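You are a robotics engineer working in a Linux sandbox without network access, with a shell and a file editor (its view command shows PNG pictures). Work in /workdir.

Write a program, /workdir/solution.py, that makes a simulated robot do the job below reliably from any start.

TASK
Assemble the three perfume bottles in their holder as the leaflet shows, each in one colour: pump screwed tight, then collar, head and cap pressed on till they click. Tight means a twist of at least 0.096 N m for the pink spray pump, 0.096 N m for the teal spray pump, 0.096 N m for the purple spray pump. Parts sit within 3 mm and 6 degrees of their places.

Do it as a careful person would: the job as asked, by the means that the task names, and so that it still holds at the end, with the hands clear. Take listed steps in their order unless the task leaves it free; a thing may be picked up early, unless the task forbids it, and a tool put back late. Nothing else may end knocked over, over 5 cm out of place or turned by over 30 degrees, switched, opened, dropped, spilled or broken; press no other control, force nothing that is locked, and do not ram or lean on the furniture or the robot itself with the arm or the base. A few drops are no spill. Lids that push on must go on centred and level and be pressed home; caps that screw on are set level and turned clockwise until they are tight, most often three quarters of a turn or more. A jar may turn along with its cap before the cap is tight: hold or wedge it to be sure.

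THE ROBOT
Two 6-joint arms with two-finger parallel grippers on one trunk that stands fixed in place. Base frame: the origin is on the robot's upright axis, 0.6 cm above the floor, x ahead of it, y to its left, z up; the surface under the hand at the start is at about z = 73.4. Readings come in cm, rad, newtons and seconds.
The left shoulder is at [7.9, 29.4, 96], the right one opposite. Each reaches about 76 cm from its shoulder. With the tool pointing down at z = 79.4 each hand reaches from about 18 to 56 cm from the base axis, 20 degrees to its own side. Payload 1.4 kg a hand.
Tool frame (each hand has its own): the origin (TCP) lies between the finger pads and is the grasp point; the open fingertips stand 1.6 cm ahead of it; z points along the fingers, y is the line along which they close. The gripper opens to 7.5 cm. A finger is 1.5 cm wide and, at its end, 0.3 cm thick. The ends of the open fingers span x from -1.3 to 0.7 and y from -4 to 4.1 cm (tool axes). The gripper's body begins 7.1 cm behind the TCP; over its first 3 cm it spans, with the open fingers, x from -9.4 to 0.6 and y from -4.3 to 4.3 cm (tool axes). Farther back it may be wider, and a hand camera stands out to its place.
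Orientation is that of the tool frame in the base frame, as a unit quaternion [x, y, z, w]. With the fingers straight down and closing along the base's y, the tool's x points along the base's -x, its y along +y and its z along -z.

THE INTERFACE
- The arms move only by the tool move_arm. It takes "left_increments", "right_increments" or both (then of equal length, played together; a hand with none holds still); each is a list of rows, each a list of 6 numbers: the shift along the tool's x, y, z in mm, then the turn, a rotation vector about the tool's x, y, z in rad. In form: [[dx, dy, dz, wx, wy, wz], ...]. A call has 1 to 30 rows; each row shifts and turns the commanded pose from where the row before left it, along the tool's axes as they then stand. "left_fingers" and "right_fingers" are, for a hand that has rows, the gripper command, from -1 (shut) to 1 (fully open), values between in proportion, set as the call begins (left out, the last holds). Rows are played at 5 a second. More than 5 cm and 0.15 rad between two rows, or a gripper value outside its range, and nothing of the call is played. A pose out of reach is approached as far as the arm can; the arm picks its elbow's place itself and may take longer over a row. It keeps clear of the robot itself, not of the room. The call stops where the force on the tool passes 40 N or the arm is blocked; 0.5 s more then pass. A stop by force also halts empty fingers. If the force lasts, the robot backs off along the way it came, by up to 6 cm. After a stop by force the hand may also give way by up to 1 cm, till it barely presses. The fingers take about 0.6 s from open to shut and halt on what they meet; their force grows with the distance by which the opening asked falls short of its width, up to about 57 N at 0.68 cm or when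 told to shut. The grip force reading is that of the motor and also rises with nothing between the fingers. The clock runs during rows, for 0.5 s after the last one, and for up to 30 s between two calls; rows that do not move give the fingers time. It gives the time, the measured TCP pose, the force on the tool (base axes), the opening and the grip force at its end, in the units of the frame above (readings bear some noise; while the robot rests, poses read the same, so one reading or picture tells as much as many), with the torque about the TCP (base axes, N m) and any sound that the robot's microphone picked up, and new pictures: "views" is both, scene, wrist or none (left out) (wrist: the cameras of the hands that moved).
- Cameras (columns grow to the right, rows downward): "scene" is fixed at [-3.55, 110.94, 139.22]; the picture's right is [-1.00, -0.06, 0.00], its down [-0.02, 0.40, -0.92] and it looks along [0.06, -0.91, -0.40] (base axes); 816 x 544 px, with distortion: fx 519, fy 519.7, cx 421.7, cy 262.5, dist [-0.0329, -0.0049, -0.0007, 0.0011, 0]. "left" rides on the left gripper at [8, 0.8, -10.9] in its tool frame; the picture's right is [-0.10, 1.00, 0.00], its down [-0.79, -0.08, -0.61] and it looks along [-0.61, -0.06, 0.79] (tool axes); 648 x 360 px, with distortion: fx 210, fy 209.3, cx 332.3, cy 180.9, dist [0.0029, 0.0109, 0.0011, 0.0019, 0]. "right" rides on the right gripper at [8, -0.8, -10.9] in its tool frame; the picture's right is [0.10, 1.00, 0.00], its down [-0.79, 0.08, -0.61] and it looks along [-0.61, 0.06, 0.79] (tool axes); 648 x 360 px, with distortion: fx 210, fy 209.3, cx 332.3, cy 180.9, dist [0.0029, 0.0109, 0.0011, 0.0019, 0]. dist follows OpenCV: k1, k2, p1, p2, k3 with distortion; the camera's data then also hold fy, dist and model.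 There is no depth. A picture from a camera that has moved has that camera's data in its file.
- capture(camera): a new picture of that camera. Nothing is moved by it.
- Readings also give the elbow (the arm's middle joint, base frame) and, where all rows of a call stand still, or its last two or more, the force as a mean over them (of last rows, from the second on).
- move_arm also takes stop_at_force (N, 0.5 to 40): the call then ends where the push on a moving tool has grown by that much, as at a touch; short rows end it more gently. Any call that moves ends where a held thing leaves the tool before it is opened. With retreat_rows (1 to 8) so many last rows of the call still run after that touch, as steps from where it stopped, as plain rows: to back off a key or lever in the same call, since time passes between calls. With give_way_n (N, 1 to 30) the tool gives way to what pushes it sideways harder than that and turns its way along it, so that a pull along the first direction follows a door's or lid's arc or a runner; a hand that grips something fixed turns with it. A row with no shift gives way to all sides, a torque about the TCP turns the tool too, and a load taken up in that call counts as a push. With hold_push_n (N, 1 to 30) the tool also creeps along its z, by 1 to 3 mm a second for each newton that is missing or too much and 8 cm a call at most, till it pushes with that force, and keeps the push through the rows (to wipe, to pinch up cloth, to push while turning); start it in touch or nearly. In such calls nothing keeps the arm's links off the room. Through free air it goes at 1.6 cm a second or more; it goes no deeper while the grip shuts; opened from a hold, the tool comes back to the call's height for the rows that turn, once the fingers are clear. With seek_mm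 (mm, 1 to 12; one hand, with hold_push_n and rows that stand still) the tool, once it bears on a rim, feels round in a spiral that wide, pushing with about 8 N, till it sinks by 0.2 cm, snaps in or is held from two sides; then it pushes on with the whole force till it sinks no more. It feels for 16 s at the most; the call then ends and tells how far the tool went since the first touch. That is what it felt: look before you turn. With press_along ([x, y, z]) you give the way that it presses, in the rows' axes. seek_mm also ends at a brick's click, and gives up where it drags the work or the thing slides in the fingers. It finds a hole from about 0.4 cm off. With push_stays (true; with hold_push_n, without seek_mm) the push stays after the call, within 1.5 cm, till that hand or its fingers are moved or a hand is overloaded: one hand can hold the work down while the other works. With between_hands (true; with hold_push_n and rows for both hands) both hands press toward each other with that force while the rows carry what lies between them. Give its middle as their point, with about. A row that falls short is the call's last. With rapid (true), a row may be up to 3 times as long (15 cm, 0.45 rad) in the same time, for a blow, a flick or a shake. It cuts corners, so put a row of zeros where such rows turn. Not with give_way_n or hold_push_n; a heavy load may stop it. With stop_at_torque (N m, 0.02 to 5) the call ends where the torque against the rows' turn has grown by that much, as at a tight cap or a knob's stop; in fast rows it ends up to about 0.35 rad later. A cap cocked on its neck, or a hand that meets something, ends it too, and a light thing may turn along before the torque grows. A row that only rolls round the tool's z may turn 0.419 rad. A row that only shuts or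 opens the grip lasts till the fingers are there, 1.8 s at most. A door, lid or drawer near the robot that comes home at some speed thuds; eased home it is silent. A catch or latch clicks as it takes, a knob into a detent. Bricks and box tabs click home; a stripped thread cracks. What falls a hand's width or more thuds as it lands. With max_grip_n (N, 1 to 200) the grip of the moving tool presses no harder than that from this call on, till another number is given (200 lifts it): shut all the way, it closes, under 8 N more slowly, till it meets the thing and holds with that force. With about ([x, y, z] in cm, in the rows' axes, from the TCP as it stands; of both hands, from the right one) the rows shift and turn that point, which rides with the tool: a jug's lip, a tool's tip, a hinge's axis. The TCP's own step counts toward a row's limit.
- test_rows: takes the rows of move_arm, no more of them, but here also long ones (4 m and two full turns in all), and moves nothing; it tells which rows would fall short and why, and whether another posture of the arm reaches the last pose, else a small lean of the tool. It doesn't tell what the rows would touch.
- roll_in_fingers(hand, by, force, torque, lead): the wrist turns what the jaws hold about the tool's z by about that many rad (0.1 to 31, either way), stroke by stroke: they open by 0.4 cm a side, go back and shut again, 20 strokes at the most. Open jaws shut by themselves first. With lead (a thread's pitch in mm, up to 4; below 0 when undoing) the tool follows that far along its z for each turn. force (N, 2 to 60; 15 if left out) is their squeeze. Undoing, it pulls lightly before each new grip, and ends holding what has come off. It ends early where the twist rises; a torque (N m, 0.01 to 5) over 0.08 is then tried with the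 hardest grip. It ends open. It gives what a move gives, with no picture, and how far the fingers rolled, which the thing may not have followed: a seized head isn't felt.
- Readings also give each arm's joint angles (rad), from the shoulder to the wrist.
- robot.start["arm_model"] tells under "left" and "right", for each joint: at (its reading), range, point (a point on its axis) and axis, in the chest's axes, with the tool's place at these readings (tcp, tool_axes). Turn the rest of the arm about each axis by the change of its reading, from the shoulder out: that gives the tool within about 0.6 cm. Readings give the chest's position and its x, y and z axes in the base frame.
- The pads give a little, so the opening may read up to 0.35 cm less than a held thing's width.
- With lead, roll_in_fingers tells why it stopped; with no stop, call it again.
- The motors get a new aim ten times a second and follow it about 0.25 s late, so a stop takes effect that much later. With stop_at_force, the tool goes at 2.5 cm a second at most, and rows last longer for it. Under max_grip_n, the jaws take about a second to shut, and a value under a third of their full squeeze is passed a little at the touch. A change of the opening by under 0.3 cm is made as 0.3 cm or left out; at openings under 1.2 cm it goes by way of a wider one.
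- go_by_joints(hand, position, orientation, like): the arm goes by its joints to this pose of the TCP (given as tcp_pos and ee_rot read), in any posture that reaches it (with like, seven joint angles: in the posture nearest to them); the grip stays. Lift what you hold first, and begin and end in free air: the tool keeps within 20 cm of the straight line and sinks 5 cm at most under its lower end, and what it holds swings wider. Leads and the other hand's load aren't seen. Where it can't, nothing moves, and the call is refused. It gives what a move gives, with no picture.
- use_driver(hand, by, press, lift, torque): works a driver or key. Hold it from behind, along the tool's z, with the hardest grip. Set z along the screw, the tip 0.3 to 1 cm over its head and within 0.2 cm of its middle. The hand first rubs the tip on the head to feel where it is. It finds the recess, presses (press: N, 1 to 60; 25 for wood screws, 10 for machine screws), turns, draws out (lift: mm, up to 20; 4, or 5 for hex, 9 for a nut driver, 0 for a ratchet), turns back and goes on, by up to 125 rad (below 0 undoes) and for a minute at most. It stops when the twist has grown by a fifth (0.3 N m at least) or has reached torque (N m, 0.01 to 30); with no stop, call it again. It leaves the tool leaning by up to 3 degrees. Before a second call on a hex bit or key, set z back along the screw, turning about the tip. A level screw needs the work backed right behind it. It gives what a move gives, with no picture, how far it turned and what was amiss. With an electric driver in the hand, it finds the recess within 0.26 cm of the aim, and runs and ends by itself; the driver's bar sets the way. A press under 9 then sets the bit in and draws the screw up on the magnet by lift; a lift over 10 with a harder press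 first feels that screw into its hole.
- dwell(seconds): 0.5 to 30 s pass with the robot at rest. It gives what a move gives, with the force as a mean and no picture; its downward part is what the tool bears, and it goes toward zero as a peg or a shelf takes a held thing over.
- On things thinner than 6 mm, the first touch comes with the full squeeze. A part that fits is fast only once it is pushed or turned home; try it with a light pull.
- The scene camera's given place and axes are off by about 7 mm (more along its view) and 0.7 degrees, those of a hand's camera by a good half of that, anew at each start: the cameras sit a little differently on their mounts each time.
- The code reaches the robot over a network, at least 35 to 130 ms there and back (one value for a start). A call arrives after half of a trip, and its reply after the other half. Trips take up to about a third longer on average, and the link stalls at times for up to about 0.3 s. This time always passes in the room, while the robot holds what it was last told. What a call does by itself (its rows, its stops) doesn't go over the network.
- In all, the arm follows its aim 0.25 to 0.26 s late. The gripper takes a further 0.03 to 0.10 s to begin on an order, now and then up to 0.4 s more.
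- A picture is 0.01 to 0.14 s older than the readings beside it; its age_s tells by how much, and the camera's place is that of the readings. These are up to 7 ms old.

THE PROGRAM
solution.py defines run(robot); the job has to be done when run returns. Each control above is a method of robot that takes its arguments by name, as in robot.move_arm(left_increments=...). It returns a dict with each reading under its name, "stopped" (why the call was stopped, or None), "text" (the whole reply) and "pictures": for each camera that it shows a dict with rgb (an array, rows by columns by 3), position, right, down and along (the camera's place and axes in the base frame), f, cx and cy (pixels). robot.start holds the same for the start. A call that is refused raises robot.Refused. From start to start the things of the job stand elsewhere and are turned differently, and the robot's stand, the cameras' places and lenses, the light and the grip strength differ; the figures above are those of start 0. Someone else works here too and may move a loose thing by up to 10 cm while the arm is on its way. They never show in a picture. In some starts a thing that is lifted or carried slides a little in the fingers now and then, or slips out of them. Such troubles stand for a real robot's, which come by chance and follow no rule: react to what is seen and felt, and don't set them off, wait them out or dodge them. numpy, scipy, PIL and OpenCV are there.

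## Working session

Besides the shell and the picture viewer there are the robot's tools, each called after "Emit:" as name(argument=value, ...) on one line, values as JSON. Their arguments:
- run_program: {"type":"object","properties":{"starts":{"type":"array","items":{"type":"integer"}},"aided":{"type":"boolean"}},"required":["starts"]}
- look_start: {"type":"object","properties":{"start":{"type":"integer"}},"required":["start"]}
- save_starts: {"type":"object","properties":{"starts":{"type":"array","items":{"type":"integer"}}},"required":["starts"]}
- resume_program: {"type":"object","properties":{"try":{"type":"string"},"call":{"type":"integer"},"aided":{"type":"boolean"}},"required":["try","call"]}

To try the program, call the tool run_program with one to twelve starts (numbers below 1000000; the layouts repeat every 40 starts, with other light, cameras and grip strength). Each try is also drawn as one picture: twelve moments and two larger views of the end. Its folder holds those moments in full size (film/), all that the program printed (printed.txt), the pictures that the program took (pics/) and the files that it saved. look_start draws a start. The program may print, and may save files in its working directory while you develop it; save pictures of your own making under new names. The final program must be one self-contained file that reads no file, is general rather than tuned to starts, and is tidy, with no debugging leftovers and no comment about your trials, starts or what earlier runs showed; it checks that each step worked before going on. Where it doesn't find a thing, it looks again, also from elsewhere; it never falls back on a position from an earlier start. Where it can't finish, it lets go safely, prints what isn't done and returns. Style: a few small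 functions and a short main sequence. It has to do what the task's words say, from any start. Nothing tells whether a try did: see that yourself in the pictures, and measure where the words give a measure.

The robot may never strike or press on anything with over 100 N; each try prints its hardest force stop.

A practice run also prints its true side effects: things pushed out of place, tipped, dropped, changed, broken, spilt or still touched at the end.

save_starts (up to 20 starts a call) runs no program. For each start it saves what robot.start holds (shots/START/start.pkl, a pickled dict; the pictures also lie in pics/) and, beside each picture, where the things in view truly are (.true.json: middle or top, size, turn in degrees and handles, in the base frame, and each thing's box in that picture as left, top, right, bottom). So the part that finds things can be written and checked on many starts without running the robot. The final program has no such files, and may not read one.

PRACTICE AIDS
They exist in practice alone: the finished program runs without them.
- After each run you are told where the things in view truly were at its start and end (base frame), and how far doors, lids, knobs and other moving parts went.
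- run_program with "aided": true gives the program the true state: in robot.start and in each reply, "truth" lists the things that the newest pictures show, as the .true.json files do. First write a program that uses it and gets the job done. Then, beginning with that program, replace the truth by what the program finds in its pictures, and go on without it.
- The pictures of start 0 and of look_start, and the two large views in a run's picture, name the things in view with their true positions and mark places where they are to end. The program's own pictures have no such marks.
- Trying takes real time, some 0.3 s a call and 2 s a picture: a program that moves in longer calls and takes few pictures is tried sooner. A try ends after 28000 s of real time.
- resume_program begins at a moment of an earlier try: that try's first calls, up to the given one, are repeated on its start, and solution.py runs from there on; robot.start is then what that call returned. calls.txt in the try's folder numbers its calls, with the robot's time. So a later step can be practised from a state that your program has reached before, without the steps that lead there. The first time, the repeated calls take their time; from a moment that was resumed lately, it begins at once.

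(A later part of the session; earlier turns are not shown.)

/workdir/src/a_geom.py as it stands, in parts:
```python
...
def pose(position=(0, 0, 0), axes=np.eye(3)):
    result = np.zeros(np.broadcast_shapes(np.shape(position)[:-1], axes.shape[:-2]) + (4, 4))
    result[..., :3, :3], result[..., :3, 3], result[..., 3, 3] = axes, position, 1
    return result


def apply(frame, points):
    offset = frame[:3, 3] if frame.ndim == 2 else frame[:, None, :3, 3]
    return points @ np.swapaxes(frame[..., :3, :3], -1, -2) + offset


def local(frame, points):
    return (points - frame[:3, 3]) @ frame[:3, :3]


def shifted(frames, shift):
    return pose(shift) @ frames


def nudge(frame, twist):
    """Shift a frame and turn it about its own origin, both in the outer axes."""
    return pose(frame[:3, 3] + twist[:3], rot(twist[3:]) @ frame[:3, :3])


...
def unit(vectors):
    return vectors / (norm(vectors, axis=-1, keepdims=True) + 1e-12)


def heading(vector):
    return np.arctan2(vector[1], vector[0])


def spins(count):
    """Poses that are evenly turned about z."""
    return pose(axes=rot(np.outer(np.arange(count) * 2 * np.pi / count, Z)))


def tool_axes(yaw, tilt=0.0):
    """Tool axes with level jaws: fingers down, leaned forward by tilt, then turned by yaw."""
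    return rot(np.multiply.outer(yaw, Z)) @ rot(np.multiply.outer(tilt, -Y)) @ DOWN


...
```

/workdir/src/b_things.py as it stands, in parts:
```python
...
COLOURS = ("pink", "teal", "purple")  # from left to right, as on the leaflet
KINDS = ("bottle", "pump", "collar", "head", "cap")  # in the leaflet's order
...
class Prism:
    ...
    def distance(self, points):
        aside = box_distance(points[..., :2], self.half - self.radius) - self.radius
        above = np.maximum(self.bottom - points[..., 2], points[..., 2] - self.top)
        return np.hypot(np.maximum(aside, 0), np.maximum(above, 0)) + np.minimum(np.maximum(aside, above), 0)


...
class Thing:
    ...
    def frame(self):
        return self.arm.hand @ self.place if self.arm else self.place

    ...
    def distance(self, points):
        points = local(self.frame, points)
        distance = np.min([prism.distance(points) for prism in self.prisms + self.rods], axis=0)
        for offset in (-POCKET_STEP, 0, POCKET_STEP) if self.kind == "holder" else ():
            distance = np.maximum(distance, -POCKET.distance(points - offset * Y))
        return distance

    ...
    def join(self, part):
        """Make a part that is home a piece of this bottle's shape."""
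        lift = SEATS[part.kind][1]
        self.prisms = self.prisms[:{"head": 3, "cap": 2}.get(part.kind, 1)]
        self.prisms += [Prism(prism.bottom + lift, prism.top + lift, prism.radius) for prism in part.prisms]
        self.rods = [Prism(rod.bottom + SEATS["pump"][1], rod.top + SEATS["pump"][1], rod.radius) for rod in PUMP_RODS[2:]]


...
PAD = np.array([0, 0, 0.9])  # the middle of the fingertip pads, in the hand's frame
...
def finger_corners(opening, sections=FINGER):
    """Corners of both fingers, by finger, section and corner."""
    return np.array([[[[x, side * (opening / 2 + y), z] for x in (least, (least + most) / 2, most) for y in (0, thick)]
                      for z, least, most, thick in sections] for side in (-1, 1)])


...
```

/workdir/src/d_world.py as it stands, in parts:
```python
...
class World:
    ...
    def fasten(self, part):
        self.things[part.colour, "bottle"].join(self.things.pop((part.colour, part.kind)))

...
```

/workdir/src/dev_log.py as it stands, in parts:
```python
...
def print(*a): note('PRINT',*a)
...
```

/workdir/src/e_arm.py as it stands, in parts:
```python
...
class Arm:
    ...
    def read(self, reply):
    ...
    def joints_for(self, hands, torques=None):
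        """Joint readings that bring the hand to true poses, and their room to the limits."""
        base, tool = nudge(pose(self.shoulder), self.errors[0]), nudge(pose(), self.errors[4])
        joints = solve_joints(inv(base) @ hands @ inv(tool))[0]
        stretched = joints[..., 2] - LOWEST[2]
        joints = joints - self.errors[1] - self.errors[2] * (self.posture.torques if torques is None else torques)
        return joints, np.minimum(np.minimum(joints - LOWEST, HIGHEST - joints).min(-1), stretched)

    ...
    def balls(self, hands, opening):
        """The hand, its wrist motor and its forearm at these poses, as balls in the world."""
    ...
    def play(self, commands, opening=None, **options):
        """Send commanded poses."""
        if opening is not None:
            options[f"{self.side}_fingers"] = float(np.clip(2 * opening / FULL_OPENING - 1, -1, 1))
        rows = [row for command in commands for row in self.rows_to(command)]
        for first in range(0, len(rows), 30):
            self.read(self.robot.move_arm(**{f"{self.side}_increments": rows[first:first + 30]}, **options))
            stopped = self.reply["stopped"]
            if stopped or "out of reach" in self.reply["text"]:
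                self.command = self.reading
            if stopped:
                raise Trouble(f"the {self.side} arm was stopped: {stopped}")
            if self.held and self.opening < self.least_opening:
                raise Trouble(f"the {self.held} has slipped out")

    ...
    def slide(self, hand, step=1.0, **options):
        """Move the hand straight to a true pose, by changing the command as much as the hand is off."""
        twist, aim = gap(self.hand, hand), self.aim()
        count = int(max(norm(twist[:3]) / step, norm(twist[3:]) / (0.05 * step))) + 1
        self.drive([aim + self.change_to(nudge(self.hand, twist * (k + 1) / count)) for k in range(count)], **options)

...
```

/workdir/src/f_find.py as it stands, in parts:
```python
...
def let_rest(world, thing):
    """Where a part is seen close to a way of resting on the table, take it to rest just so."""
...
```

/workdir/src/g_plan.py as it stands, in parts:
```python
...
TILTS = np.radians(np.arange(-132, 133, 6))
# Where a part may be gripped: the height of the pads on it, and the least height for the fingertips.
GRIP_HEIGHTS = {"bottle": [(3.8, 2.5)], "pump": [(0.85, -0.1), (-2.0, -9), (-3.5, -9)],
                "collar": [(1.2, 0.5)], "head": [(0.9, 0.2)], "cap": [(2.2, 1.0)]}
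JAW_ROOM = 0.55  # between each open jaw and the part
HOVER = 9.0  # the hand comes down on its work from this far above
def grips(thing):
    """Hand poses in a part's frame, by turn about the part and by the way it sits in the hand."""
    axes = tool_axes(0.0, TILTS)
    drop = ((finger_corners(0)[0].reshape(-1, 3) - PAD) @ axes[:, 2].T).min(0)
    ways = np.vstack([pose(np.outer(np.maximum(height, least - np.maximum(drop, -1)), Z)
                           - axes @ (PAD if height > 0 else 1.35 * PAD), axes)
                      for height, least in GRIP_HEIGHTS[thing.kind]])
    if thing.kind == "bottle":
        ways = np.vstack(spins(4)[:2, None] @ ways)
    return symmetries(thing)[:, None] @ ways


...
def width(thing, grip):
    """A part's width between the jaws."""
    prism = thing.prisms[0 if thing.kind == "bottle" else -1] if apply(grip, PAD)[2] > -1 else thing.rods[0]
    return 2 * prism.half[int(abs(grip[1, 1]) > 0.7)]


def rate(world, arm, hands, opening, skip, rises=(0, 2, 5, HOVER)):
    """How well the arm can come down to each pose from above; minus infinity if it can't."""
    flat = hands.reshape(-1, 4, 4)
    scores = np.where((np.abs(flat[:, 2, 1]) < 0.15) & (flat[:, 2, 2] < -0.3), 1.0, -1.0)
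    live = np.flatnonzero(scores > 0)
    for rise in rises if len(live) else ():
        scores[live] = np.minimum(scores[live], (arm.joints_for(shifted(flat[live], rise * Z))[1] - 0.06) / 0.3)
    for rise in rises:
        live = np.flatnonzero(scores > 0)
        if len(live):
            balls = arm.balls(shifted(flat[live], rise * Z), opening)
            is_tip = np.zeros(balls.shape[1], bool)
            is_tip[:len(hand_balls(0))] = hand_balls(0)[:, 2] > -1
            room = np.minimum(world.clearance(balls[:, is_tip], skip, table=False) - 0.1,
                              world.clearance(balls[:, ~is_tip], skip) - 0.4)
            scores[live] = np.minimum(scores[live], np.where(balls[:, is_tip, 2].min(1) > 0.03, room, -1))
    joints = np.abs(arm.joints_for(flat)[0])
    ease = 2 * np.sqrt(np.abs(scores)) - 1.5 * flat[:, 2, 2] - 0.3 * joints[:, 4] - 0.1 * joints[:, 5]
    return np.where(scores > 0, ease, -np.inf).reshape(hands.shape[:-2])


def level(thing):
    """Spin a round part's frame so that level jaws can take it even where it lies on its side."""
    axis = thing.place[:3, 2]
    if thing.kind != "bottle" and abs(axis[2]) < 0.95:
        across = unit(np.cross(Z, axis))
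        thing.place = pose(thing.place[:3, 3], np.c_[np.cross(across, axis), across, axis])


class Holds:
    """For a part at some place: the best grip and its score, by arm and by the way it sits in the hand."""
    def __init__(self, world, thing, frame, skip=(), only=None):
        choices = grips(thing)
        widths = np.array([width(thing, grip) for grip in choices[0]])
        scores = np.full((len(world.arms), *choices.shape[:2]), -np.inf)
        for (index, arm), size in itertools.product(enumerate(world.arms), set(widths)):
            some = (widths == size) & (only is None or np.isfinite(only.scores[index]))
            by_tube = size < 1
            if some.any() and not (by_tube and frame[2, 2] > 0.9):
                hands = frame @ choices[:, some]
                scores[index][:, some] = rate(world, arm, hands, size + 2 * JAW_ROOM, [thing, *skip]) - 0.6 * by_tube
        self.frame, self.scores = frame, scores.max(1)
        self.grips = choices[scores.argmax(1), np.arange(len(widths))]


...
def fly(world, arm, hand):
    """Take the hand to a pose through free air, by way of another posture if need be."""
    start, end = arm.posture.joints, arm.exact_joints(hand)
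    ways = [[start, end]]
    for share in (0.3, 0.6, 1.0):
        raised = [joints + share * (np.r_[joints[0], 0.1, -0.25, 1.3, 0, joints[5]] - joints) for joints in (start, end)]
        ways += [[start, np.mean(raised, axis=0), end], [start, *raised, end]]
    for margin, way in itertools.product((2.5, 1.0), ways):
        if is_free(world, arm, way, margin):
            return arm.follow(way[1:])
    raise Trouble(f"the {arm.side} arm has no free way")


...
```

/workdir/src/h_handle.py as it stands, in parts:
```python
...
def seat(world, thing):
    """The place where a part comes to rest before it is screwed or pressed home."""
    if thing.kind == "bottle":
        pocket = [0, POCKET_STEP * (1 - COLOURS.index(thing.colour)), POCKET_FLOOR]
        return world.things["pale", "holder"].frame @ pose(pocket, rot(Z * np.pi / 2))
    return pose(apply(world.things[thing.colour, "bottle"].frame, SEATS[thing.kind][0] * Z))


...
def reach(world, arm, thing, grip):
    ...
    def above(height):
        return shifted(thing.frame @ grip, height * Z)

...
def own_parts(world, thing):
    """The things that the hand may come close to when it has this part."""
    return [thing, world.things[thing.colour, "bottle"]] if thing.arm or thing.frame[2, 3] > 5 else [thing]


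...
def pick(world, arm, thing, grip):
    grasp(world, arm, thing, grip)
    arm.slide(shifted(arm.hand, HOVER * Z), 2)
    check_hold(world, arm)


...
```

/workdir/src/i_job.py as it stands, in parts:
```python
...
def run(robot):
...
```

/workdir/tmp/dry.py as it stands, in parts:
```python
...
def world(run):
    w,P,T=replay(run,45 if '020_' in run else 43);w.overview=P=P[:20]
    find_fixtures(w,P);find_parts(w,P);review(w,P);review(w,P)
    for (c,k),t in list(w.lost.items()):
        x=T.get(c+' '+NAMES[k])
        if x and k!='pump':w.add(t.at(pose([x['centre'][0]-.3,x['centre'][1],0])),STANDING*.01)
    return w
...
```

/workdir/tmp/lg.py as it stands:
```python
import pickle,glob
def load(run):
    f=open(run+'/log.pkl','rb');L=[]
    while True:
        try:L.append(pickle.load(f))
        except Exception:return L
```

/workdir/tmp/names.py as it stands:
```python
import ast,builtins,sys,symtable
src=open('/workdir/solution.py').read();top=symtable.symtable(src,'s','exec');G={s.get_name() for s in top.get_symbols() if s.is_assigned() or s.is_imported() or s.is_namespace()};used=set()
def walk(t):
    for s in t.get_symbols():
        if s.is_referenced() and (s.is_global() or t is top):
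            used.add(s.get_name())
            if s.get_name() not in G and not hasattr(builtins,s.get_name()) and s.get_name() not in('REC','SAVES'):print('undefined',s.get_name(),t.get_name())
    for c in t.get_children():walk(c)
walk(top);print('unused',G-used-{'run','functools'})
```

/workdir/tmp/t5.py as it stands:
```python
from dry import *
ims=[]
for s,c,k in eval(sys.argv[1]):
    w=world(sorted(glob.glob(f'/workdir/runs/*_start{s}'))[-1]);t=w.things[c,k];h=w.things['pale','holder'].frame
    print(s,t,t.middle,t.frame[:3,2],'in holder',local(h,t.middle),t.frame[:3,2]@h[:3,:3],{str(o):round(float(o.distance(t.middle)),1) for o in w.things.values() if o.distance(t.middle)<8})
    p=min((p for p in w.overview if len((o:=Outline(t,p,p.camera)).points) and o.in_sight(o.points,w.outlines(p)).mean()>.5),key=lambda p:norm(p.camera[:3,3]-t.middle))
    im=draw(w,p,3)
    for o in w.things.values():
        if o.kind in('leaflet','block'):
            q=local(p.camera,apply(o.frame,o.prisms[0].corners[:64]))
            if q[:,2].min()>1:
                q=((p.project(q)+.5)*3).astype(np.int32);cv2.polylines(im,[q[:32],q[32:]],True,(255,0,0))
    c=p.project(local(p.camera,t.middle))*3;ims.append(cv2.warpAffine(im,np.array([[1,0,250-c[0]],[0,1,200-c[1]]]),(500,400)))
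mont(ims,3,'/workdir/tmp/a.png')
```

```bash
cd /workdir && tail -3 runs/022_start2/notes.txt; export OMP_NUM_THREADS=1; cd tmp; cat > mkw.py <<'E'
# cache surveyed worlds
from dry import *
def mk(run):
    w=world(run)
    for a in w.arms:a.robot=None;a.reply=None
    w.pictures=None
    pickle.dump(w,open('/workdir/tmp/w%s.pkl'%run.split('start')[1],'wb'))
if __name__=='__main__':
    multiprocessing.Pool(2,maxtasksperchild=1).map(mk,sum([glob.glob('/workdir/runs/'+a) for a in sys.argv[1:]],[]),1)
E
python3 mkw.py 020_start4 020_start7 020_start9; ls -la w?.pkl
cat > t6.py <<'E'
from rp import *
import pickle
for s,c in ((4,'purple'),(7,'pink'),(9,'purple')):
    w=pickle.load(open(f'w{s}.pkl','rb'));t=w.things[c,'pump'];let_rest(w,t);level(t)
    print(s,t.frame[:3,3],t.frame[:3,2],{str(o):round(o.distance(apply(t.frame,t.skin)).min(),1) for o in w.things.values() if o is not t and o.distance(apply(t.frame,t.skin)).min()<9})
    R=[]
    for h,deep,size in ((.85,.9,2.06),(.85,1.25,2.06),(-2,1.2,.3),(-3.5,1.2,.3),(2.1,1.2,.4)):
      for room in (.55,.3):
        for skew in (-.6,-.3,0,.3,.6):
            ax=tool_axes(0.,TILTS);ways=pose(-ax@(deep*Z),ax)
            hands=nudge(t.frame@pose(h*Z),np.r_[0,0,0,0,0,skew])@spins(36)[:,None]@ways
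            sc=rate(w,w.arms[1],hands,size+2*room,[t])
            if np.isfinite(sc.max()):
                H=hands.reshape(-1,4,4)[sc.argmax()]
                print('  h',h,deep,'room',room,'skew',skew,'n',np.isfinite(sc).sum(),'best %.1f'%sc.max(),'y',H[:3,1],'z',H[:3,2])
E
python3 t6.py
```

```text
[1735]   press True 3.17 T [0. 0.] top 9.1 yaw -15.0 tilt 0 btilt 0
[1744] PRINT All three bottles are assembled.
[1744] END cpu 65
-rw-r--r-- 1 agent agent 56357055 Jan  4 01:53 w4.pkl
-rw-r--r-- 1 agent agent 56357055 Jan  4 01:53 w7.pkl
-rw-r--r-- 1 agent agent 56357055 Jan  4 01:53 w9.pkl
4 [ 59.76 -20.11   1.04] [-0.94  0.35 -0.  ] {'white block': np.float64(0.9), 'teal collar': np.float64(3.5), 'pink head': np.float64(4.3)}
  h 0.85 0.9 room 0.55 skew 0.6 n 3 best 2.1 y [-0.24  0.97  0.  ] z [ 0.65  0.16 -0.74]
  h 0.85 0.9 room 0.3 skew 0.3 n 1 best 1.8 y [0.06 1.   0.  ] z [ 0.74 -0.04 -0.67]
  h 0.85 0.9 room 0.3 skew 0.6 n 3 best 2.3 y [-0.24  0.97  0.  ] z [ 0.65  0.16 -0.74]
  h 0.85 1.25 room 0.55 skew 0.3 n 2 best 1.7 y [0.06 1.   0.  ] z [ 0.74 -0.04 -0.67]
  h 0.85 1.25 room 0.55 skew 0.6 n 3 best 2.4 y [-0.24  0.97  0.  ] z [ 0.65  0.16 -0.74]
  h 0.85 1.25 room 0.3 skew 0.3 n 2 best 2.1 y [0.06 1.   0.  ] z [ 0.74 -0.04 -0.67]
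  h 0.85 1.25 room 0.3 skew 0.6 n 3 best 2.6 y [-0.24  0.97  0.  ] z [ 0.65  0.16 -0.74]
  h -2 1.2 room 0.3 skew 0.6 n 1 best 1.7 y [-0.24  0.97  0.  ] z [ 0.72  0.18 -0.67]
  h -3.5 1.2 room 0.55 skew 0.6 n 2 best 2.0 y [-0.24  0.97  0.  ] z [ 0.65  0.16 -0.74]
  h -3.5 1.2 room 0.3 skew 0.6 n 4 best 2.3 y [-0.24  0.97  0.  ] z [ 0.65  0.16 -0.74]
  h 2.1 1.2 room 0.55 skew -0.6 n 11 best 2.5 y [-0.82 -0.58  0.  ] z [ 0.29 -0.41 -0.87]
  h 2.1 1.2 room 0.55 skew -0.3 n 5 best 2.5 y [0.61 0.79 0.  ] z [ 0.32 -0.25 -0.91]
  h 2.1 1.2 room 0.55 skew 0 n 5 best 2.7 y [0.35 0.94 0.  ] z [ 0.63 -0.23 -0.74]
  h 2.1 1.2 room 0.55 skew 0.3 n 5 best 3.0 y [0.06 1.   0.  ] z [ 0.67 -0.04 -0.74]
  h 2.1 1.2 room 0.55 skew 0.6 n 6 best 3.2 y [-0.24  0.97  0.  ] z [ 0.57  0.14 -0.81]
  h 2.1 1.2 room 0.3 skew -0.6 n 11 best 2.7 y [-0.82 -0.58  0.  ] z [ 0.29 -0.41 -0.87]
  h 2.1 1.2 room 0.3 skew -0.3 n 5 best 2.8 y [0.61 0.79 0.  ] z [ 0.32 -0.25 -0.91]
  h 2.1 1.2 room 0.3 skew 0 n 6 best 2.9 y [0.35 0.94 0.  ] z [ 0.63 -0.23 -0.74]
  h 2.1 1.2 room 0.3 skew 0.3 n 5 best 3.0 y [0.06 1.   0.  ] z [ 0.67 -0.04 -0.74]
  h 2.1 1.2 room 0.3 skew 0.6 n 5 best 3.2 y [-0.24  0.97  0.  ] z [ 0.57  0.14 -0.81]
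7 [ 68.05 -12.9    1.1 ] [ 0.99 -0.15  0.  ] {'white block': np.float64(7.2), 'middle leaflet': np.float64(6.4), 'teal collar': np.float64(6.1)}
  h 0.85 0.9 room 0.55 skew 0.6 n 1 best 2.6 y [-0.43  0.9   0.  ] z [ 0.6   0.29 -0.74]
  h 0.85 0.9 room 0.3 skew 0.6 n 1 best 2.6 y [-0.43  0.9   0.  ] z [ 0.6   0.29 -0.74]
  h 0.85 1.25 room 0.55 skew 0.6 n 1 best 2.8 y [-0.43  0.9   0.  ] z [ 0.6   0.29 -0.74]
  h 0.85 1.25 room 0.3 skew 0.6 n 1 best 2.8 y [-0.43  0.9   0.  ] z [ 0.6   0.29 -0.74]
  h -2 1.2 room 0.55 skew -0.3 n 1 best 1.1 y [0.44 0.9  0.  ] z [ 0.6  -0.29 -0.74]
  h -2 1.2 room 0.55 skew 0.6 n 2 best 3.1 y [-0.43  0.9   0.  ] z [ 0.6   0.29 -0.74]
  h -2 1.2 room 0.3 skew -0.3 n 1 best 1.1 y [0.44 0.9  0.  ] z [ 0.6  -0.29 -0.74]
  h -2 1.2 room 0.3 skew 0.6 n 2 best 3.1 y [-0.43  0.9   0.  ] z [ 0.6   0.29 -0.74]
  h -3.5 1.2 room 0.55 skew -0.3 n 1 best 2.1 y [0.44 0.9  0.  ] z [ 0.6  -0.29 -0.74]
  h -3.5 1.2 room 0.55 skew 0.6 n 2 best 3.2 y [-0.43  0.9   0.  ] z [ 0.53  0.26 -0.81]
  h -3.5 1.2 room 0.3 skew -0.3 n 1 best 2.1 y [0.44 0.9  0.  ] z [ 0.6  -0.29 -0.74]
  h -3.5 1.2 room 0.3 skew 0.6 n 2 best 3.2 y [-0.43  0.9   0.  ] z [ 0.53  0.26 -0.81]
9 [ 49.42 -14.71   1.07] [0.95 0.3  0.  ] {'pale holder': np.float64(2.3), 'white block': np.float64(0.6), 'middle leaflet': np.float64(8.6), 'purple bottle': np.float64(7.2)}
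  h 2.1 1.2 room 0.55 skew -0.6 n 5 best 2.4 y [0.29 0.96 0.  ] z [ 0.2  -0.06 -0.98]
  h 2.1 1.2 room 0.55 skew 0.3 n 2 best 2.8 y [-0.57  0.82  0.  ] z [ 0.09  0.06 -0.99]
  h 2.1 1.2 room 0.55 skew 0.6 n 2 best 2.8 y [-0.79  0.62  0.  ] z [ 0.06  0.08 -0.99]
  h 2.1 1.2 room 0.3 skew -0.6 n 7 best 2.8 y [0.29 0.96 0.  ] z [ 0.2  -0.06 -0.98]
  h 2.1 1.2 room 0.3 skew 0.3 n 2 best 2.8 y [-0.57  0.82  0.  ] z [ 0.09  0.06 -0.99]
  h 2.1 1.2 room 0.3 skew 0.6 n 2 best 2.8 y [-0.79  0.62  0.  ] z [ 0.06  0.08 -0.99]
```

```bash
cd /workdir && export OMP_NUM_THREADS=1; cd tmp; cat > t6.py <<'E'
from rp import *
import pickle,inspect,solution as S
exec(inspect.getsource(rate).replace('< 0.15','< 0.7'))
for s,c in ((4,'purple'),(7,'pink'),(9,'purple')):
    w=pickle.load(open(f'w{s}.pkl','rb'));t=w.things[c,'pump'];let_rest(w,t);level(t)
    b=w.things['white','block'];print(s,t.frame[:3,3],t.frame[:3,2],'in block',local(b.frame,t.frame[:3,3]),t.frame[:3,2]@b.frame[:3,:3],b.frame[:3,3],heading(b.frame[:,0]))
    R=[]
    for h,deep,size in ((.85,.9,2.06),(.85,1.25,2.06),(-2,1.2,.3),(-3.5,1.2,.3),(2.1,1.2,.4)):
      for room in (.55,):
        for skew in (-.5,-.25,0,.25,.5):
            ax=tool_axes(0.,TILTS);ways=pose(-ax@(deep*Z),ax)
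            hands=nudge(t.frame@pose(h*Z),np.r_[0,0,0,0,0,skew])@spins(36)[:,None]@ways
            sc=rate(w,w.arms[1],hands,size+2*room,[t])
            if np.isfinite(sc.max()):
                H=hands.reshape(-1,4,4)[sc.argmax()]
                print('  h',h,deep,'skew',skew,'n',np.isfinite(sc).sum(),'best %.1f'%sc.max(),'y',H[:3,1],'z',H[:3,2])
E
python3 t6.py; python3 t5.py "[(4,'purple','pump'),(7,'pink','pump'),(9,'purple','pump')]" | tail -5 | cut -c1-300
```

```text
4 [ 59.76 -20.11   1.04] [-0.94  0.35 -0.  ] in block [-10.28  -0.39   1.04] [-0.39  0.92 -0.  ] [ 66.52 -12.36   0.  ] 0.8154085658176142
  h 0.85 0.9 skew 0.5 n 2 best 1.8 y [-0.14  0.99  0.  ] z [ 0.66  0.09 -0.74]
  h 0.85 1.25 skew -0.5 n 1 best 1.9 y [0.71 0.61 0.34] z [ 0.26  0.22 -0.94]
  h 0.85 1.25 skew -0.25 n 2 best 1.9 y [0.54 0.77 0.34] z [ 0.2   0.28 -0.94]
  h 0.85 1.25 skew 0 n 4 best 1.6 y [0.34 0.92 0.17] z [ 0.6  -0.07 -0.8 ]
  h 0.85 1.25 skew 0.25 n 6 best 1.9 y [0.11 0.98 0.17] z [ 0.6   0.08 -0.8 ]
  h 0.85 1.25 skew 0.5 n 10 best 2.3 y [-0.14  0.97  0.17] z [ 0.56  0.22 -0.8 ]
  h -2 1.2 skew -0.5 n 9 best 1.9 y [0.65 0.57 0.5 ] z [ 0.45  0.25 -0.86]
  h -2 1.2 skew -0.25 n 10 best 1.7 y [0.54 0.77 0.34] z [ 0.44  0.09 -0.89]
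  h -2 1.2 skew 0 n 13 best 1.8 y [0.33 0.88 0.34] z [ 0.31  0.24 -0.92]
  h -2 1.2 skew 0.25 n 12 best 2.0 y [0.11 0.98 0.17] z [ 0.6   0.08 -0.8 ]
  h -2 1.2 skew 0.5 n 11 best 2.0 y [-0.14  0.97  0.17] z [ 0.38  0.21 -0.9 ]
  h -3.5 1.2 skew -0.5 n 10 best 3.1 y [0.65 0.57 0.5 ] z [ 0.38  0.33 -0.87]
  h -3.5 1.2 skew -0.25 n 7 best 3.0 y [0.49 0.71 0.5 ] z [ 0.37  0.35 -0.86]
  h -3.5 1.2 skew 0 n 9 best 2.9 y [0.3  0.81 0.5 ] z [ 0.46  0.34 -0.82]
  h -3.5 1.2 skew 0.25 n 12 best 2.9 y [0.09 0.86 0.5 ] z [ 0.45  0.41 -0.79]
  h -3.5 1.2 skew 0.5 n 12 best 2.9 y [-0.13  0.93  0.34] z [ 0.45  0.36 -0.81]
  h 2.1 1.2 skew -0.5 n 53 best 3.4 y [0.74 0.64 0.17] z [ 0.2   0.03 -0.98]
  h 2.1 1.2 skew -0.25 n 26 best 3.3 y [0.54 0.77 0.34] z [ 0.28  0.22 -0.93]
  h 2.1 1.2 skew 0 n 31 best 3.3 y [0.33 0.88 0.34] z [ 0.31  0.24 -0.92]
  h 2.1 1.2 skew 0.25 n 30 best 3.2 y [0.1  0.93 0.34] z [ 0.44  0.27 -0.86]
  h 2.1 1.2 skew 0.5 n 28 best 3.2 y [-0.14  0.99  0.  ] z [ 0.58  0.08 -0.81]
7 [ 68.05 -12.9    1.1 ] [ 0.99 -0.15  0.  ] in block [19.66 -3.98  1.1 ] [ 0.95 -0.31  0.  ] [ 48.  -12.2   0. ] 0.16454353767714627
  h 0.85 0.9 skew 0.5 n 1 best 2.8 y [-0.34  0.94  0.  ] z [ 0.63  0.23 -0.74]
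  h 0.85 1.25 skew 0.5 n 3 best 3.1 y [-0.34  0.93 -0.17] z [ 0.67  0.11 -0.73]
  h -2 1.2 skew -0.5 n 13 best 3.1 y [0.52 0.69 0.5 ] z [ 0.53  0.19 -0.82]
  h -2 1.2 skew -0.25 n 8 best 2.9 y [0.3  0.71 0.64] z [ 0.52  0.44 -0.73]
  h -2 1.2 skew 0 n 2 best 2.5 y [0.13 0.86 0.5 ] z [ 0.47  0.39 -0.79]
  h -2 1.2 skew 0.25 n 3 best 2.9 y [-0.09  0.86  0.5 ] z [ 0.54  0.46 -0.7 ]
  h -2 1.2 skew 0.5 n 11 best 3.1 y [-0.34  0.93 -0.17] z [ 0.6   0.07 -0.8 ]
  h -3.5 1.2 skew -0.5 n 17 best 3.2 y [0.57 0.75 0.34] z [ 0.51  0.   -0.86]
  h -3.5 1.2 skew -0.25 n 11 best 3.2 y [0.37 0.87 0.34] z [ 0.5   0.13 -0.86]
  h -3.5 1.2 skew 0 n 5 best 3.0 y [0.13 0.86 0.5 ] z [ 0.47  0.39 -0.79]
  h -3.5 1.2 skew 0.25 n 4 best 3.1 y [-0.09  0.94  0.34] z [ 0.47  0.34 -0.81]
  h -3.5 1.2 skew 0.5 n 11 best 3.2 y [-0.34  0.94  0.  ] z [ 0.55  0.2  -0.81]
  h 2.1 1.2 skew -0.5 n 3 best 2.7 y [0.57 0.75 0.34] z [ 0.69 -0.2  -0.7 ]
  h 2.1 1.2 skew 0.25 n 2 best 2.7 y [-0.09  0.94  0.34] z [ 0.64  0.32 -0.7 ]
  h 2.1 1.2 skew 0.5 n 2 best 2.5 y [-0.32  0.88 -0.34] z [ 0.72 -0.01 -0.7 ]
9 [ 49.42 -14.71   1.07] [0.95 0.3  0.  ] in block [7.65 3.12 1.07] [0.99 0.1  0.  ] [ 42.55 -19.3    0.  ] 0.2012214728336074
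  h 0.85 1.25 skew 0.5 n 1 best 1.4 y [-0.71  0.68 -0.17] z [ 0.13 -0.12 -0.98]
  h -2 1.2 skew -0.5 n 9 best 1.6 y [ 0.18  0.92 -0.34] z [ 0.34 -0.39 -0.86]
  h -2 1.2 skew -0.25 n 9 best 2.0 y [-0.05  0.94 -0.34] z [ 0.33 -0.31 -0.89]
  h -2 1.2 skew 0 n 8 best 2.0 y [-0.28  0.9  -0.34] z [ 0.1  -0.33 -0.94]
  h -2 1.2 skew 0.25 n 9 best 1.7 y [-0.49  0.8  -0.34] z [ 0.09 -0.34 -0.93]
  h -2 1.2 skew 0.5 n 6 best 1.7 y [-0.68  0.65 -0.34] z [ 0.25 -0.24 -0.94]
  h -3.5 1.2 skew -0.25 n 6 best 1.4 y [-0.05  0.94 -0.34] z [ 0.42 -0.29 -0.86]
  h 2.1 1.2 skew -0.5 n 14 best 3.0 y [ 0.19  0.97 -0.17] z [ 0.27 -0.22 -0.94]
  h 2.1 1.2 skew -0.25 n 9 best 3.1 y [-0.05  0.94 -0.34] z [ 0.33 -0.31 -0.89]
  h 2.1 1.2 skew 0 n 8 best 2.8 y [-0.28  0.9  -0.34] z [ 0.3  -0.26 -0.92]
  h 2.1 1.2 skew 0.25 n 12 best 2.9 y [-0.49  0.8  -0.34] z [ 0.27 -0.23 -0.93]
  h 2.1 1.2 skew 0.5 n 14 best 3.1 y [-0.68  0.65 -0.34] z [ 0.25 -0.24 -0.94]
4 purple pump [ 59.07 -19.85   1.04] [-0.93  0.36 -0.03] in holder [-14.61 -18.55   0.92] [-0.38  0.92 -0.03] {'white block': 2.1, 'purple pump': -0.7, 'pink head': 5.5}
7 pink pump [ 68.66 -12.95   1.25] [ 0.99 -0.15  0.02] in holder [ 16.12 -23.29   1.28] [ 0.95 -0.31  0.03] {'teal collar': 7.5, 'pink pump': -0.7}
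9 purple pump [ 50.12 -14.48   1.1 ] [0.95 0.3  0.  ] in holder [  4.4  -15.66   1.12] [0.99 0.11 0.01] {'pale holder': 3.3, 'white block': 1.6, 'purple pump': -0.7}
```

View /workdir/tmp/a.png

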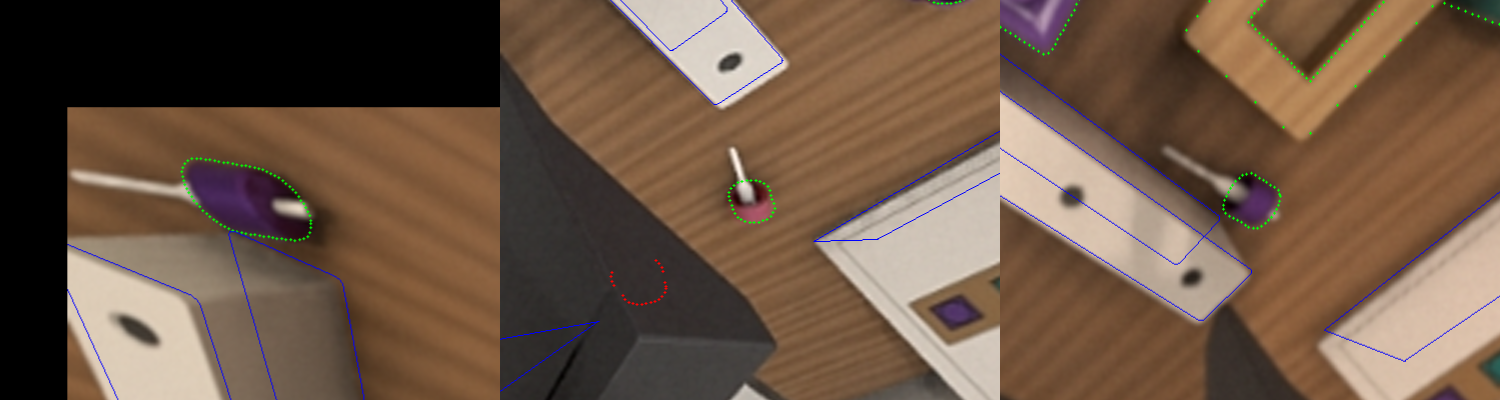

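```bash
cd /workdir && export OMP_NUM_THREADS=1; python3 - <<'E'
import re
def sub(f,a,b):
    s=open(f).read();assert s.count(a)==1,(f,a,s.count(a));open(f,'w').write(s.replace(a,b))
g='src/g_plan.py'
sub(g,'''GRIP_HEIGHTS = {"bottle": [(3.8, 2.5)], "pump": [(0.85, -0.1), (-2.0, -9), (-3.5, -9)],
                "collar": [(1.2, 0.5)], "head": [(0.9, 0.2)], "cap": [(2.2, 1.0)]}
''','''GRIP_HEIGHTS = {"bottle": (3.8, 2.5), "pump": (0.85, -0.1), "collar": (1.2, 0.5), "head": (0.9, 0.2), "cap": (2.2, 1.0)}
ROD_HEIGHTS = (-2.0, -3.5, 2.45)  # a pump may be shifted by its tube or stem, too
''')
sub(g,'''    drop = ((finger_corners(0)[0].reshape(-1, 3) - PAD) @ axes[:, 2].T).min(0)
    ways = np.vstack([pose(np.outer(np.maximum(height, least - np.maximum(drop, -1)), Z)
                           - axes @ (PAD if height > 0 else 1.35 * PAD), axes)
                      for height, least in GRIP_HEIGHTS[thing.kind]])
''','''    finger = np.vstack(np.linspace(finger_corners(0)[0, :3], finger_corners(0)[0, 1:4], 4)).reshape(-1, 3)
    height, least = GRIP_HEIGHTS[thing.kind]
    drop = ((finger - PAD) @ axes[:, 2].T).min(0)
    ways = pose(np.outer(np.maximum(height, least - np.maximum(drop, -1)), Z) - axes @ PAD, axes)
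    if thing.kind == "pump":
        more = np.vstack([pose(height * Z - axes @ (1.35 * PAD), axes) for height in ROD_HEIGHTS])
        ways = np.vstack([ways, more[thing.prisms[0].distance(apply(more, finger)).min(1) > 0.1]])
''')
sub(g,'''    prism = thing.prisms[0 if thing.kind == "bottle" else -1] if apply(grip, PAD)[2] > -1 else thing.rods[0]
    return 2 * prism.half[int(abs(grip[1, 1]) > 0.7)]
''','''    if thing.kind == "pump" and not -1 < apply(grip, PAD)[2] < 2:
        return 2 * thing.rods[0].radius
    return 2 * thing.prisms[0 if thing.kind == "bottle" else -1].half[int(abs(grip[1, 1]) > 0.7)]


def raised(hands, height):
    """Hand poses shifted upward in the plane between the jaws."""
    return shifted(hands, height * unit(Z - hands[..., 2, 1, None] * hands[..., :3, 1]))
''')
sub(g,'< 0.15) & (flat','< 0.55) & (flat')
sub(g,'(arm.joints_for(shifted(flat[live], rise * Z))[1]','(arm.joints_for(raised(flat[live], rise))[1]')
sub(g,'arm.balls(shifted(flat[live], rise * Z), opening)','arm.balls(raised(flat[live], rise), opening)')
sub(g,'''    ease = 2 * np.sqrt(np.abs(scores)) - 1.5 * flat[:, 2, 2] - 0.3 * joints[:, 4] - 0.1 * joints[:, 5]
''','''    ease = 2 * np.sqrt(np.abs(scores)) - 1.5 * (flat[:, 2, 2] + np.abs(flat[:, 2, 1])) - joints[:, 4:] @ [0.3, 0.1]
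''')
sub(g,'''        raised = [joints + share''','''        high = [joints + share''')
sub(g,'''[[start, np.mean(raised, axis=0), end], [start, *raised, end]]''','''[[start, np.mean(high, axis=0), end], [start, *high, end]]''')
sub(g,'by_tube = size < 1','by_rod = size < 1')
sub(g,'(by_tube and','(by_rod and')
sub(g,'0.6 * by_tube','0.6 * by_rod')
h='src/h_handle.py'
sub(h,'return shifted(thing.frame @ grip, height * Z)','return raised(thing.frame @ grip, height)')
sub(h,'''    arm.slide(shifted(arm.hand, HOVER * Z), 2)
    check_hold''','''    arm.slide(raised(arm.hand, HOVER), 2)
    check_hold''')
sub(h,'''[thing, world.things[thing.colour, "bottle"]] if''','''[thing, world.things.get((thing.colour, "bottle"))] if''')
e='src/e_arm.py'
sub(e,'''            self.read(self.robot.move_arm(**{f"{self.side}_increments": rows[first:first + 30]}, **options))
            stopped = self.reply["stopped"]
''','''            try:
                self.read(self.robot.move_arm(**{f"{self.side}_increments": rows[first:first + 30]}, **options))
                stopped = self.reply["stopped"]
            except self.robot.Refused as refusal:
                stopped = refusal
''')
E
./build.sh; python3 tmp/names.py; cd tmp; time python3 dry.py '020_start[04791]' 020_start3 2>&1 | cut -c1-900; python3 - <<'E'
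import json,glob
for s in range(40):
    T={}
    for f in glob.glob(f'/workdir/shots/{s}/pics/*.true.json'):
        d=json.load(open(f));d=d if isinstance(d,list) else d.get('things',d)
        T.update({t['name']:t for t in d})
    if s==0:print(list(T))
    print(s,[ (n[:2],[round(x) for x in t['centre'][:2]],round(t['centre'][2]-min(x['foot_top_z'][0] for x in T.values() if 'perfume bottle' in x['name']),1)) for n,t in T.items() if 'spray pump' in n],end=' ')
E
```

```text
unused {'CORNERS'}
0 left 0 32s te-pump:4.9l0t>T pi-pump:6.8r6>T pi-pump:5.7l-30>60 S16/6 te-pump:5.1r36>-54 S14/18 pu-pump:5.7l-24>66 S14/18 pi-coll:6.0r42>42 pi-head:5.0l30>30
1 left 0 27s pu-pump:3.9r11t>T pi-pump:4.2r24>-66 S16/12 te-pump:5.1l-24>66 S14/24 pu-pump:5.7r-24>66 S15/12 pi-head:5.6l18>18
3 left 0 25s pi-bott:5.1l42>42 pi-pump:5.7r-31>60 S11/30 te-pump:5.7r-30>60 S13/24 pu-pump:5.3r12t>T pu-pump:5.8l-30>60 S16/12 pi-cap:5.9l48>48
4 left 8 32s te-bott:4.7l30>30 pu-bott:5.9r42>42 pi-pump:5.0l24>-66 S12/24 te-pump:5.7r-30>60 S9/36 pu-pump:5.0r30t>T pu-pump:5.7l-30>60 S7/48 pi-coll:NONE pu-coll:NONE !there is no room for the jaws. pi-coll:NONE pu-coll:NONE !there is no room for the jaws. te-cap:6.5r30>T pu-head:5.1l48>T
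7 left 0 30s pi-bott:5.7l42>42 pi-pump:4.6r24t>T pi-pump:5.7r-24>66 S15/18 te-pump:6.8l0>T te-pump:5.8l-30>60 S13/24 pu-pump:5.9l18>T pu-pump:5.7l-24>66 S12/30 te-coll:5.9r48>48
9 left 0 30s pi-pump:6.9l0>T pi-pump:5.7r-30>60 S16/6 te-pump:5.4r-30>60 S13/18 pu-pump:4.8r6t>T pu-pump:5.7l-30>60 S13/18
['pink perfume bottle', 'teal perfume bottle', 'purple perfume bottle', 'pink spray pump', 'pink bottle collar', 'pink spray head', 'pink bottle cap', 'teal spray pump', 'teal bottle collar', 'teal spray head', 'teal bottle cap', 'purple spray pump', 'purple bottle collar', 'purple spray head', 'purple bottle cap', 'pink gift box lid flap']
0 [('pi', [36, -5], 1.1), ('te', [46, 6], 2.3), ('pu', [49, 32], 1.0)] 1 [('pi', [53, 4], 1.1), ('te', [28, 12], 1.1), ('pu', [44, 9], 2.1)] 2 [('pi', [28, -4], 1.0), ('te', [24, -13], 1.0), ('pu', [23, -27], 1.0)] 3 [('pi', [49, -37], 1.0), ('te', [34, -33], 1.0), ('pu', [59, -12], 1.0)] 4 [('pi', [43, 3], 1.1), ('te', [44, -8], 1.1), ('pu', [60, -20], 1.1)] 5 [('pi', [36, -30], 1.0), ('te', [26, -11], 1.0), ('pu', [43, -46], 1.0)] 6 [('pi', [25, -22], 1.0), ('te', [37, -34], 1.0), ('pu', [37, -16], 1.0)] 7 [('pi', [67, -13], 1.1), ('te', [31, 21], 1.1), ('pu', [46, 22], 1.1)] 8 [('pi', [35, 18], 1.1), ('te', [24, 24], 1.1), ('pu', [28, 12], 1.1)] 9 [('pi', [32, -3], 1.1), ('te', [24, -5], 1.1), ('pu', [48, -16], 1.1)] 10 [('pi', [56, -3], 1.1), ('te', [36, -20], 1.1), ('pu', [28, -31], 1.1)] 11 [('pi', [32, 4], 1.1), ('te', [25, 12], 1.1), ('pu', [18, 10], 1.1)] 12 [('pi', [35, -34], 1.1), ('te', [29, -2], 1.1), ('pu', [37, -17], 1.1)] 13 [('pi', [53, -6], 1.0), ('te', [26, -2], 1.0), ('pu', [30, -24], 1.0)] 14 [('pi', [51, -23], 1.1), ('te', [55, -7], 1.1), ('pu', [37, -19], 1.1)] 15 [('pi', [64, 0], 1.0), ('te', [60, -8], 1.0), ('pu',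 [60, -16], 1.0)] 16 [('pi', [57, -4], 1.1), ('te', [42, 17], 1.1), ('pu', [62, -27], 1.1)] 17 [('pi', [47, -28], 1.0), ('te', [59, -21], 1.0), ('pu', [33, -27], 1.0)] 18 [('pi', [30, 14], 1.1), ('te', [56, -3], 1.1), ('pu', [43, -7], 1.1)] 19 [('pi', [25, -11], 1.0), ('te', [41, -28], 1.0), ('pu', [47, 0], 1.0)] 20 [('pi', [22, -3], 1.1), ('te', [18, -22], 1.0), ('pu', [42, -16], 1.1)] 21 [('pi', [61, -4], 1.0), ('te', [35, 20], 1.0), ('pu', [33, -8], 1.0)] 22 [('pi', [55, -16], 1.0), ('te', [37, -23], 1.0), ('pu', [35, 9], 1.0)] 23 [('pi', [48, -8], 1.9), ('te', [48, -1], 1.0), ('pu', [46, -29], 1.1)] 24 [('pi', [58, 16], 1.0), ('te', [58, 9], 1.1), ('pu', [37, -3], 1.1)] 25 [('pi', [41, 16], 3.2), ('te', [46, 18], 1.1), ('pu', [27, 18], 1.1)] 26 [('pi', [21, -10], 1.0), ('te', [34, 15], 1.0), ('pu', [30, -4], 1.0)] 27 [('pi', [52, -4], 2.2), ('te', [59, -2], 1.1), ('pu', [48, -16], 2.2)] 28 [('pi', [44, -11], 1.0), ('te', [39, -24], 0.9), ('pu', [70, -25], 1.0)] 29 [('pi', [26, 10], 1.0), ('te', [24, -14], 1.0), ('pu', [43, -31], 1.0)] 30 [('pi', [56, 2], 1.1), ('te', [66, -18], 1.1), ('pu', [38, 13], 1.1)] 31 [('pi', [51, -19], 1.1), ('te', [29, -45], 1.1), ('pu', [46, -44], 1.1)] 32 [('pi', [35, -7], 1.1), ('te', [33, 8], 1.1), ('pu', [25, 9], 1.1)] 33 [('pi', [23, 7], 1.1), ('te', [30, 15], 1.0), ('pu', [31, 22], 1.1)] 34 [('pi', [46, -7], 1.1), ('te', [44, 5], 1.1), ('pu', [58, 22], 1.1)] 35 [('pi', [64, -12], 1.0), ('te', [35, 12], 1.0), ('pu', [44, -12], 1.0)] 36 [('pi', [51, -22], 1.1), ('te', [31, -10], 1.1), ('pu', [50, 3], 1.1)] 37 [('pi', [38, -30], 1.1), ('te', [28, -16], 1.1), ('pu', [54, -8], 1.1)] 38 [('pi', [37, 22], 1.0), ('te', [37, -20], 1.0), ('pu', [40, 11], 1.0)] 39 [('pi', [64, -41], 1.1), ('te', [56, -5], 1.1), ('pu', [54, -36], 1.1)] 
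real	1m35.253s
user	2m55.690s
sys	0m0.551s
```

```bash
cd /workdir && export OMP_NUM_THREADS=1; cd tmp; cat > t6.py <<'E'
from rp import *
import pickle,inspect,solution as S
w=pickle.load(open(f'w4.pkl','rb'))
for t in w.things.values():print(str(t),t.frame[:2,3].round(1),round(heading(t.frame[:,0]),2),end='; ')
print()
for c in COLOURS:
    b=w.things[c,'bottle'];b.place=seat(w,b);w.fasten(w.things[c,'pump'])
def show(H):
    for i in (0,1):print('   ','lr'[i],{int(round(np.degrees(a))):round(float(s),1) for a,s in zip(TILTS,H.scores[i]) if s>-9})
for k in KINDS[2:]:
  for c in ('pink','purple'):
    t=w.things[c,k];print(t,t.frame[:2,3],seat(w,t)[:3,3])
    show(Holds(w,t,t.frame));show(Holds(w,t,seat(w,t),[w.things[c,'bottle']]))
E
python3 t6.py
```

```text
pale holder [55.6  3.5] 0.82; white block [ 66.5 -12.4] 0.82; middle leaflet [78.7 16. ] 0.92; left leaflet [32.8 59.2] 0.92; right leaflet [124.5 -27.1] 0.92; pink bottle [28.5  6.1] 0.85; teal bottle [48.8 33.8] 1.89; purple bottle [39.4 15.3] 1.79; pink cap [44.8 24.4] -0.02; teal cap [58.2 -7.1] 0.47; purple cap [19.7 10.5] 0.04; teal collar [ 68.9 -22.3] 0.14; purple collar [67.1 -5.9] 0.01; pink pump [43.1  3.7] -2.66; teal pump [43.  -7.7] -2.25; purple pump [ 59.8 -20.1] -1.61; pink head [ 53.6 -22.8] 0.47; teal head [46.2 19.2] 0.3; purple head [67.3  4.8] 0.28; pink collar [ 78.6 -11. ] 0.0; 
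pink collar [ 78.6 -11. ] [49.38  9.36  5.88]
    l {}
    r {}
    l {-66: 2.1, -60: 2.3, -54: 2.4, -48: 2.6, -42: 2.7, -36: 2.7, -30: 2.8, -24: 2.8, -18: 2.8, -12: 2.7, -6: 2.6, 0: 2.2, 12: 3.0, 18: 3.4, 24: 3.4, 30: 3.3, 36: 3.2, 42: 3.1, 48: 3.0, 54: 2.9, 60: 2.7, 66: 2.6, 72: 1.2}
    r {-66: 0.4, -60: 1.2, -54: 1.5, -48: 1.8, -42: 1.5, -36: 1.3, 36: 3.2, 42: 3.1, 48: 3.0, 54: 2.9, 60: 2.7, 66: 2.6, 72: 1.2}
purple collar [67.07 -5.9 ] [61.76 -2.29  5.93]
    l {}
    r {}
    l {48: 3.0, 54: 2.8, 60: 2.7, 66: 2.4, 72: 1.2}
    r {42: 3.1, 48: 3.0, 54: 2.9, 60: 2.7, 66: 2.6, 72: 1.3}
pink head [ 53.6  -22.76] [49.38  9.37  8.05]
    l {}
    r {-36: 2.0, -30: 3.0, -24: 3.1, -18: 3.2, -12: 3.2, -6: 3.3, 0: 3.2, 6: 3.2, 12: 3.5, 18: 3.4, 24: 3.4, 30: 3.3, 36: 3.2, 42: 3.1, 48: 2.5}
    l {-72: 1.7, -66: 2.1, -60: 2.3, -54: 2.4, -48: 2.6, -42: 2.7, -36: 2.7, -30: 2.8, -24: 2.8, -18: 2.8, -12: 2.7, -6: 2.3, 12: 2.4, 18: 3.4, 24: 3.4, 30: 3.3, 36: 3.2, 42: 3.1, 48: 3.0, 54: 2.9, 60: 2.7, 66: 2.6, 72: 2.4}
    r {-66: 0.4, -60: 1.1, -54: 1.5, -48: 1.8, -42: 1.0, -36: 1.3, 36: 3.2, 42: 3.1, 48: 3.0, 54: 2.9, 60: 2.7, 66: 2.6, 72: 2.4}
purple head [67.32  4.8 ] [61.76 -2.28  8.1 ]
    l {48: 2.5}
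    r {}
    l {48: 3.0, 54: 2.9, 60: 2.7, 66: 2.5, 72: 2.3}
    r {42: 2.9, 48: 3.0, 54: 2.9, 60: 2.7, 66: 2.6, 72: 2.4}
pink cap [44.77 24.41] [49.38  9.36  6.18]
    l {-42: 1.6, -36: 2.9, -30: 3.0, -24: 3.1, -18: 3.2, -12: 3.3, -6: 3.4, 0: 3.5, 6: 3.5, 12: 3.5, 18: 3.4, 24: 3.4, 30: 3.3, 36: 3.2, 42: 3.1, 48: 3.0, 54: 1.4}
    r {48: 2.7, 54: 1.3}
    l {-72: 1.7, -66: 2.1, -60: 2.3, -54: 2.4, -48: 2.6, -42: 2.7, -36: 2.7, -30: 2.8, -24: 2.8, -18: 2.8, -12: 2.7, -6: 2.4, 0: 1.6, 12: 2.7, 18: 3.4, 24: 3.4, 30: 3.3, 36: 3.2, 42: 3.1, 48: 3.0, 54: 2.9, 60: 2.7, 66: 2.6, 72: 2.4}
    r {-66: 0.4, -60: 1.2, -54: 1.5, -48: 1.8, -42: 1.0, -36: 1.3, 36: 3.2, 42: 3.1, 48: 3.0, 54: 2.9, 60: 2.7, 66: 2.6, 72: 2.4}
purple cap [19.68 10.47] [61.76 -2.29  6.23]
    l {-42: 1.8, -36: 3.0, -30: 3.1, -24: 3.1, -18: 3.1, -12: 2.3, 48: 1.2, 54: 1.0}
    r {-42: 1.6, -36: 2.9, -30: 3.0, -24: 2.5, 42: 2.0, 48: 2.5, 54: 1.0}
    l {48: 3.0, 54: 2.8, 60: 2.7, 66: 2.5, 72: 2.3}
    r {42: 3.1, 48: 3.0, 54: 2.9, 60: 2.7, 66: 2.6, 72: 2.4}
```

View /workdir/shots/4/pics/000_scene.png

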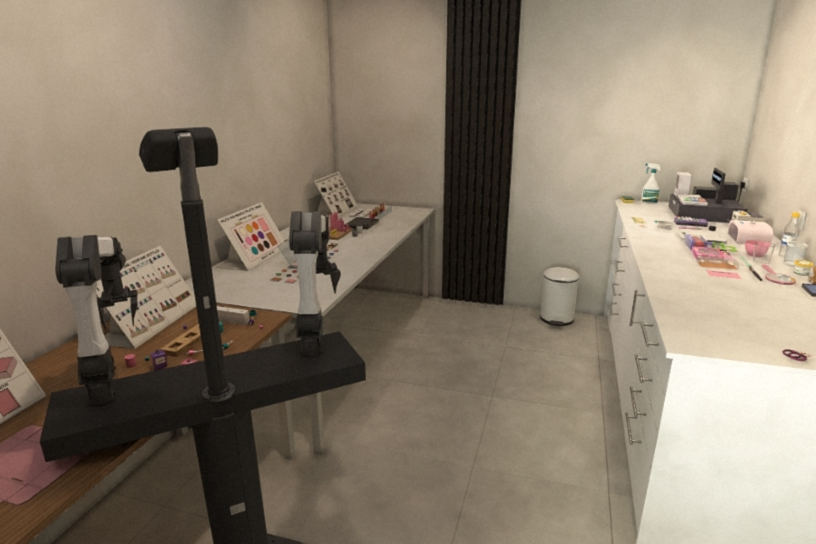

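```bash
cd /workdir && python3 - <<'E'
import json,glob,numpy as np
for s in range(40):
    T={}
    for f in glob.glob(f'/workdir/shots/{s}/pics/*.true.json'):
        d=json.load(open(f));d=d if isinstance(d,list) else d.get('things',d)
        T.update({t['name']:t for t in d})
    r={n:min(np.hypot(t['centre'][0]-6,abs(t['centre'][1])-30),999) for n,t in T.items() if any(k in n for k in('bottle','spray'))}
    print(s,f'n{len(r)}' if len(r)<15 else '',' '.join(f"{n[:2]}-{n.split()[-1]}:{d:.0f}" for n,d in r.items() if d>60 or T[n]['centre'][0]<20),end=' | ')
E
```

```text
0  pi-collar:61 | 1   | 2  pi-collar:29 pe-leaflet:61 | 3  pi-cap:65 | 4 n13 te-collar:63 pu-head:66 pu-cap:24 | 5   | 6   | 7  pi-bottle:61 pi-pump:64 te-collar:67 pu-collar:61 | 8   | 9   | 10   | 11  pu-pump:23 pu-cap:20 | 12   | 13   | 14   | 15  pi-pump:65 te-cap:62 | 16  pi-collar:62 pi-head:62 te-collar:61 | 17  pi-cap:64 pu-head:61 | 18 n14  | 19   | 20  te-pump:14 te-cap:30 | 21  pi-pump:61 | 22   | 23  te-collar:62 | 24   | 25  pi-bottle:14 | 26  pe-leaflet:61 | 27  te-pump:60 te-cap:61 | 28  te-bottle:61 pi-collar:66 pu-pump:64 pu-head:61 | 29   | 30  te-pump:61 | 31   | 32   | 33   | 34 n14 te-collar:60 | 35 n14 pi-pump:61 te-collar:63 | 36   | 37   | 38 n14  | 39  pu-cap:62 | 
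```

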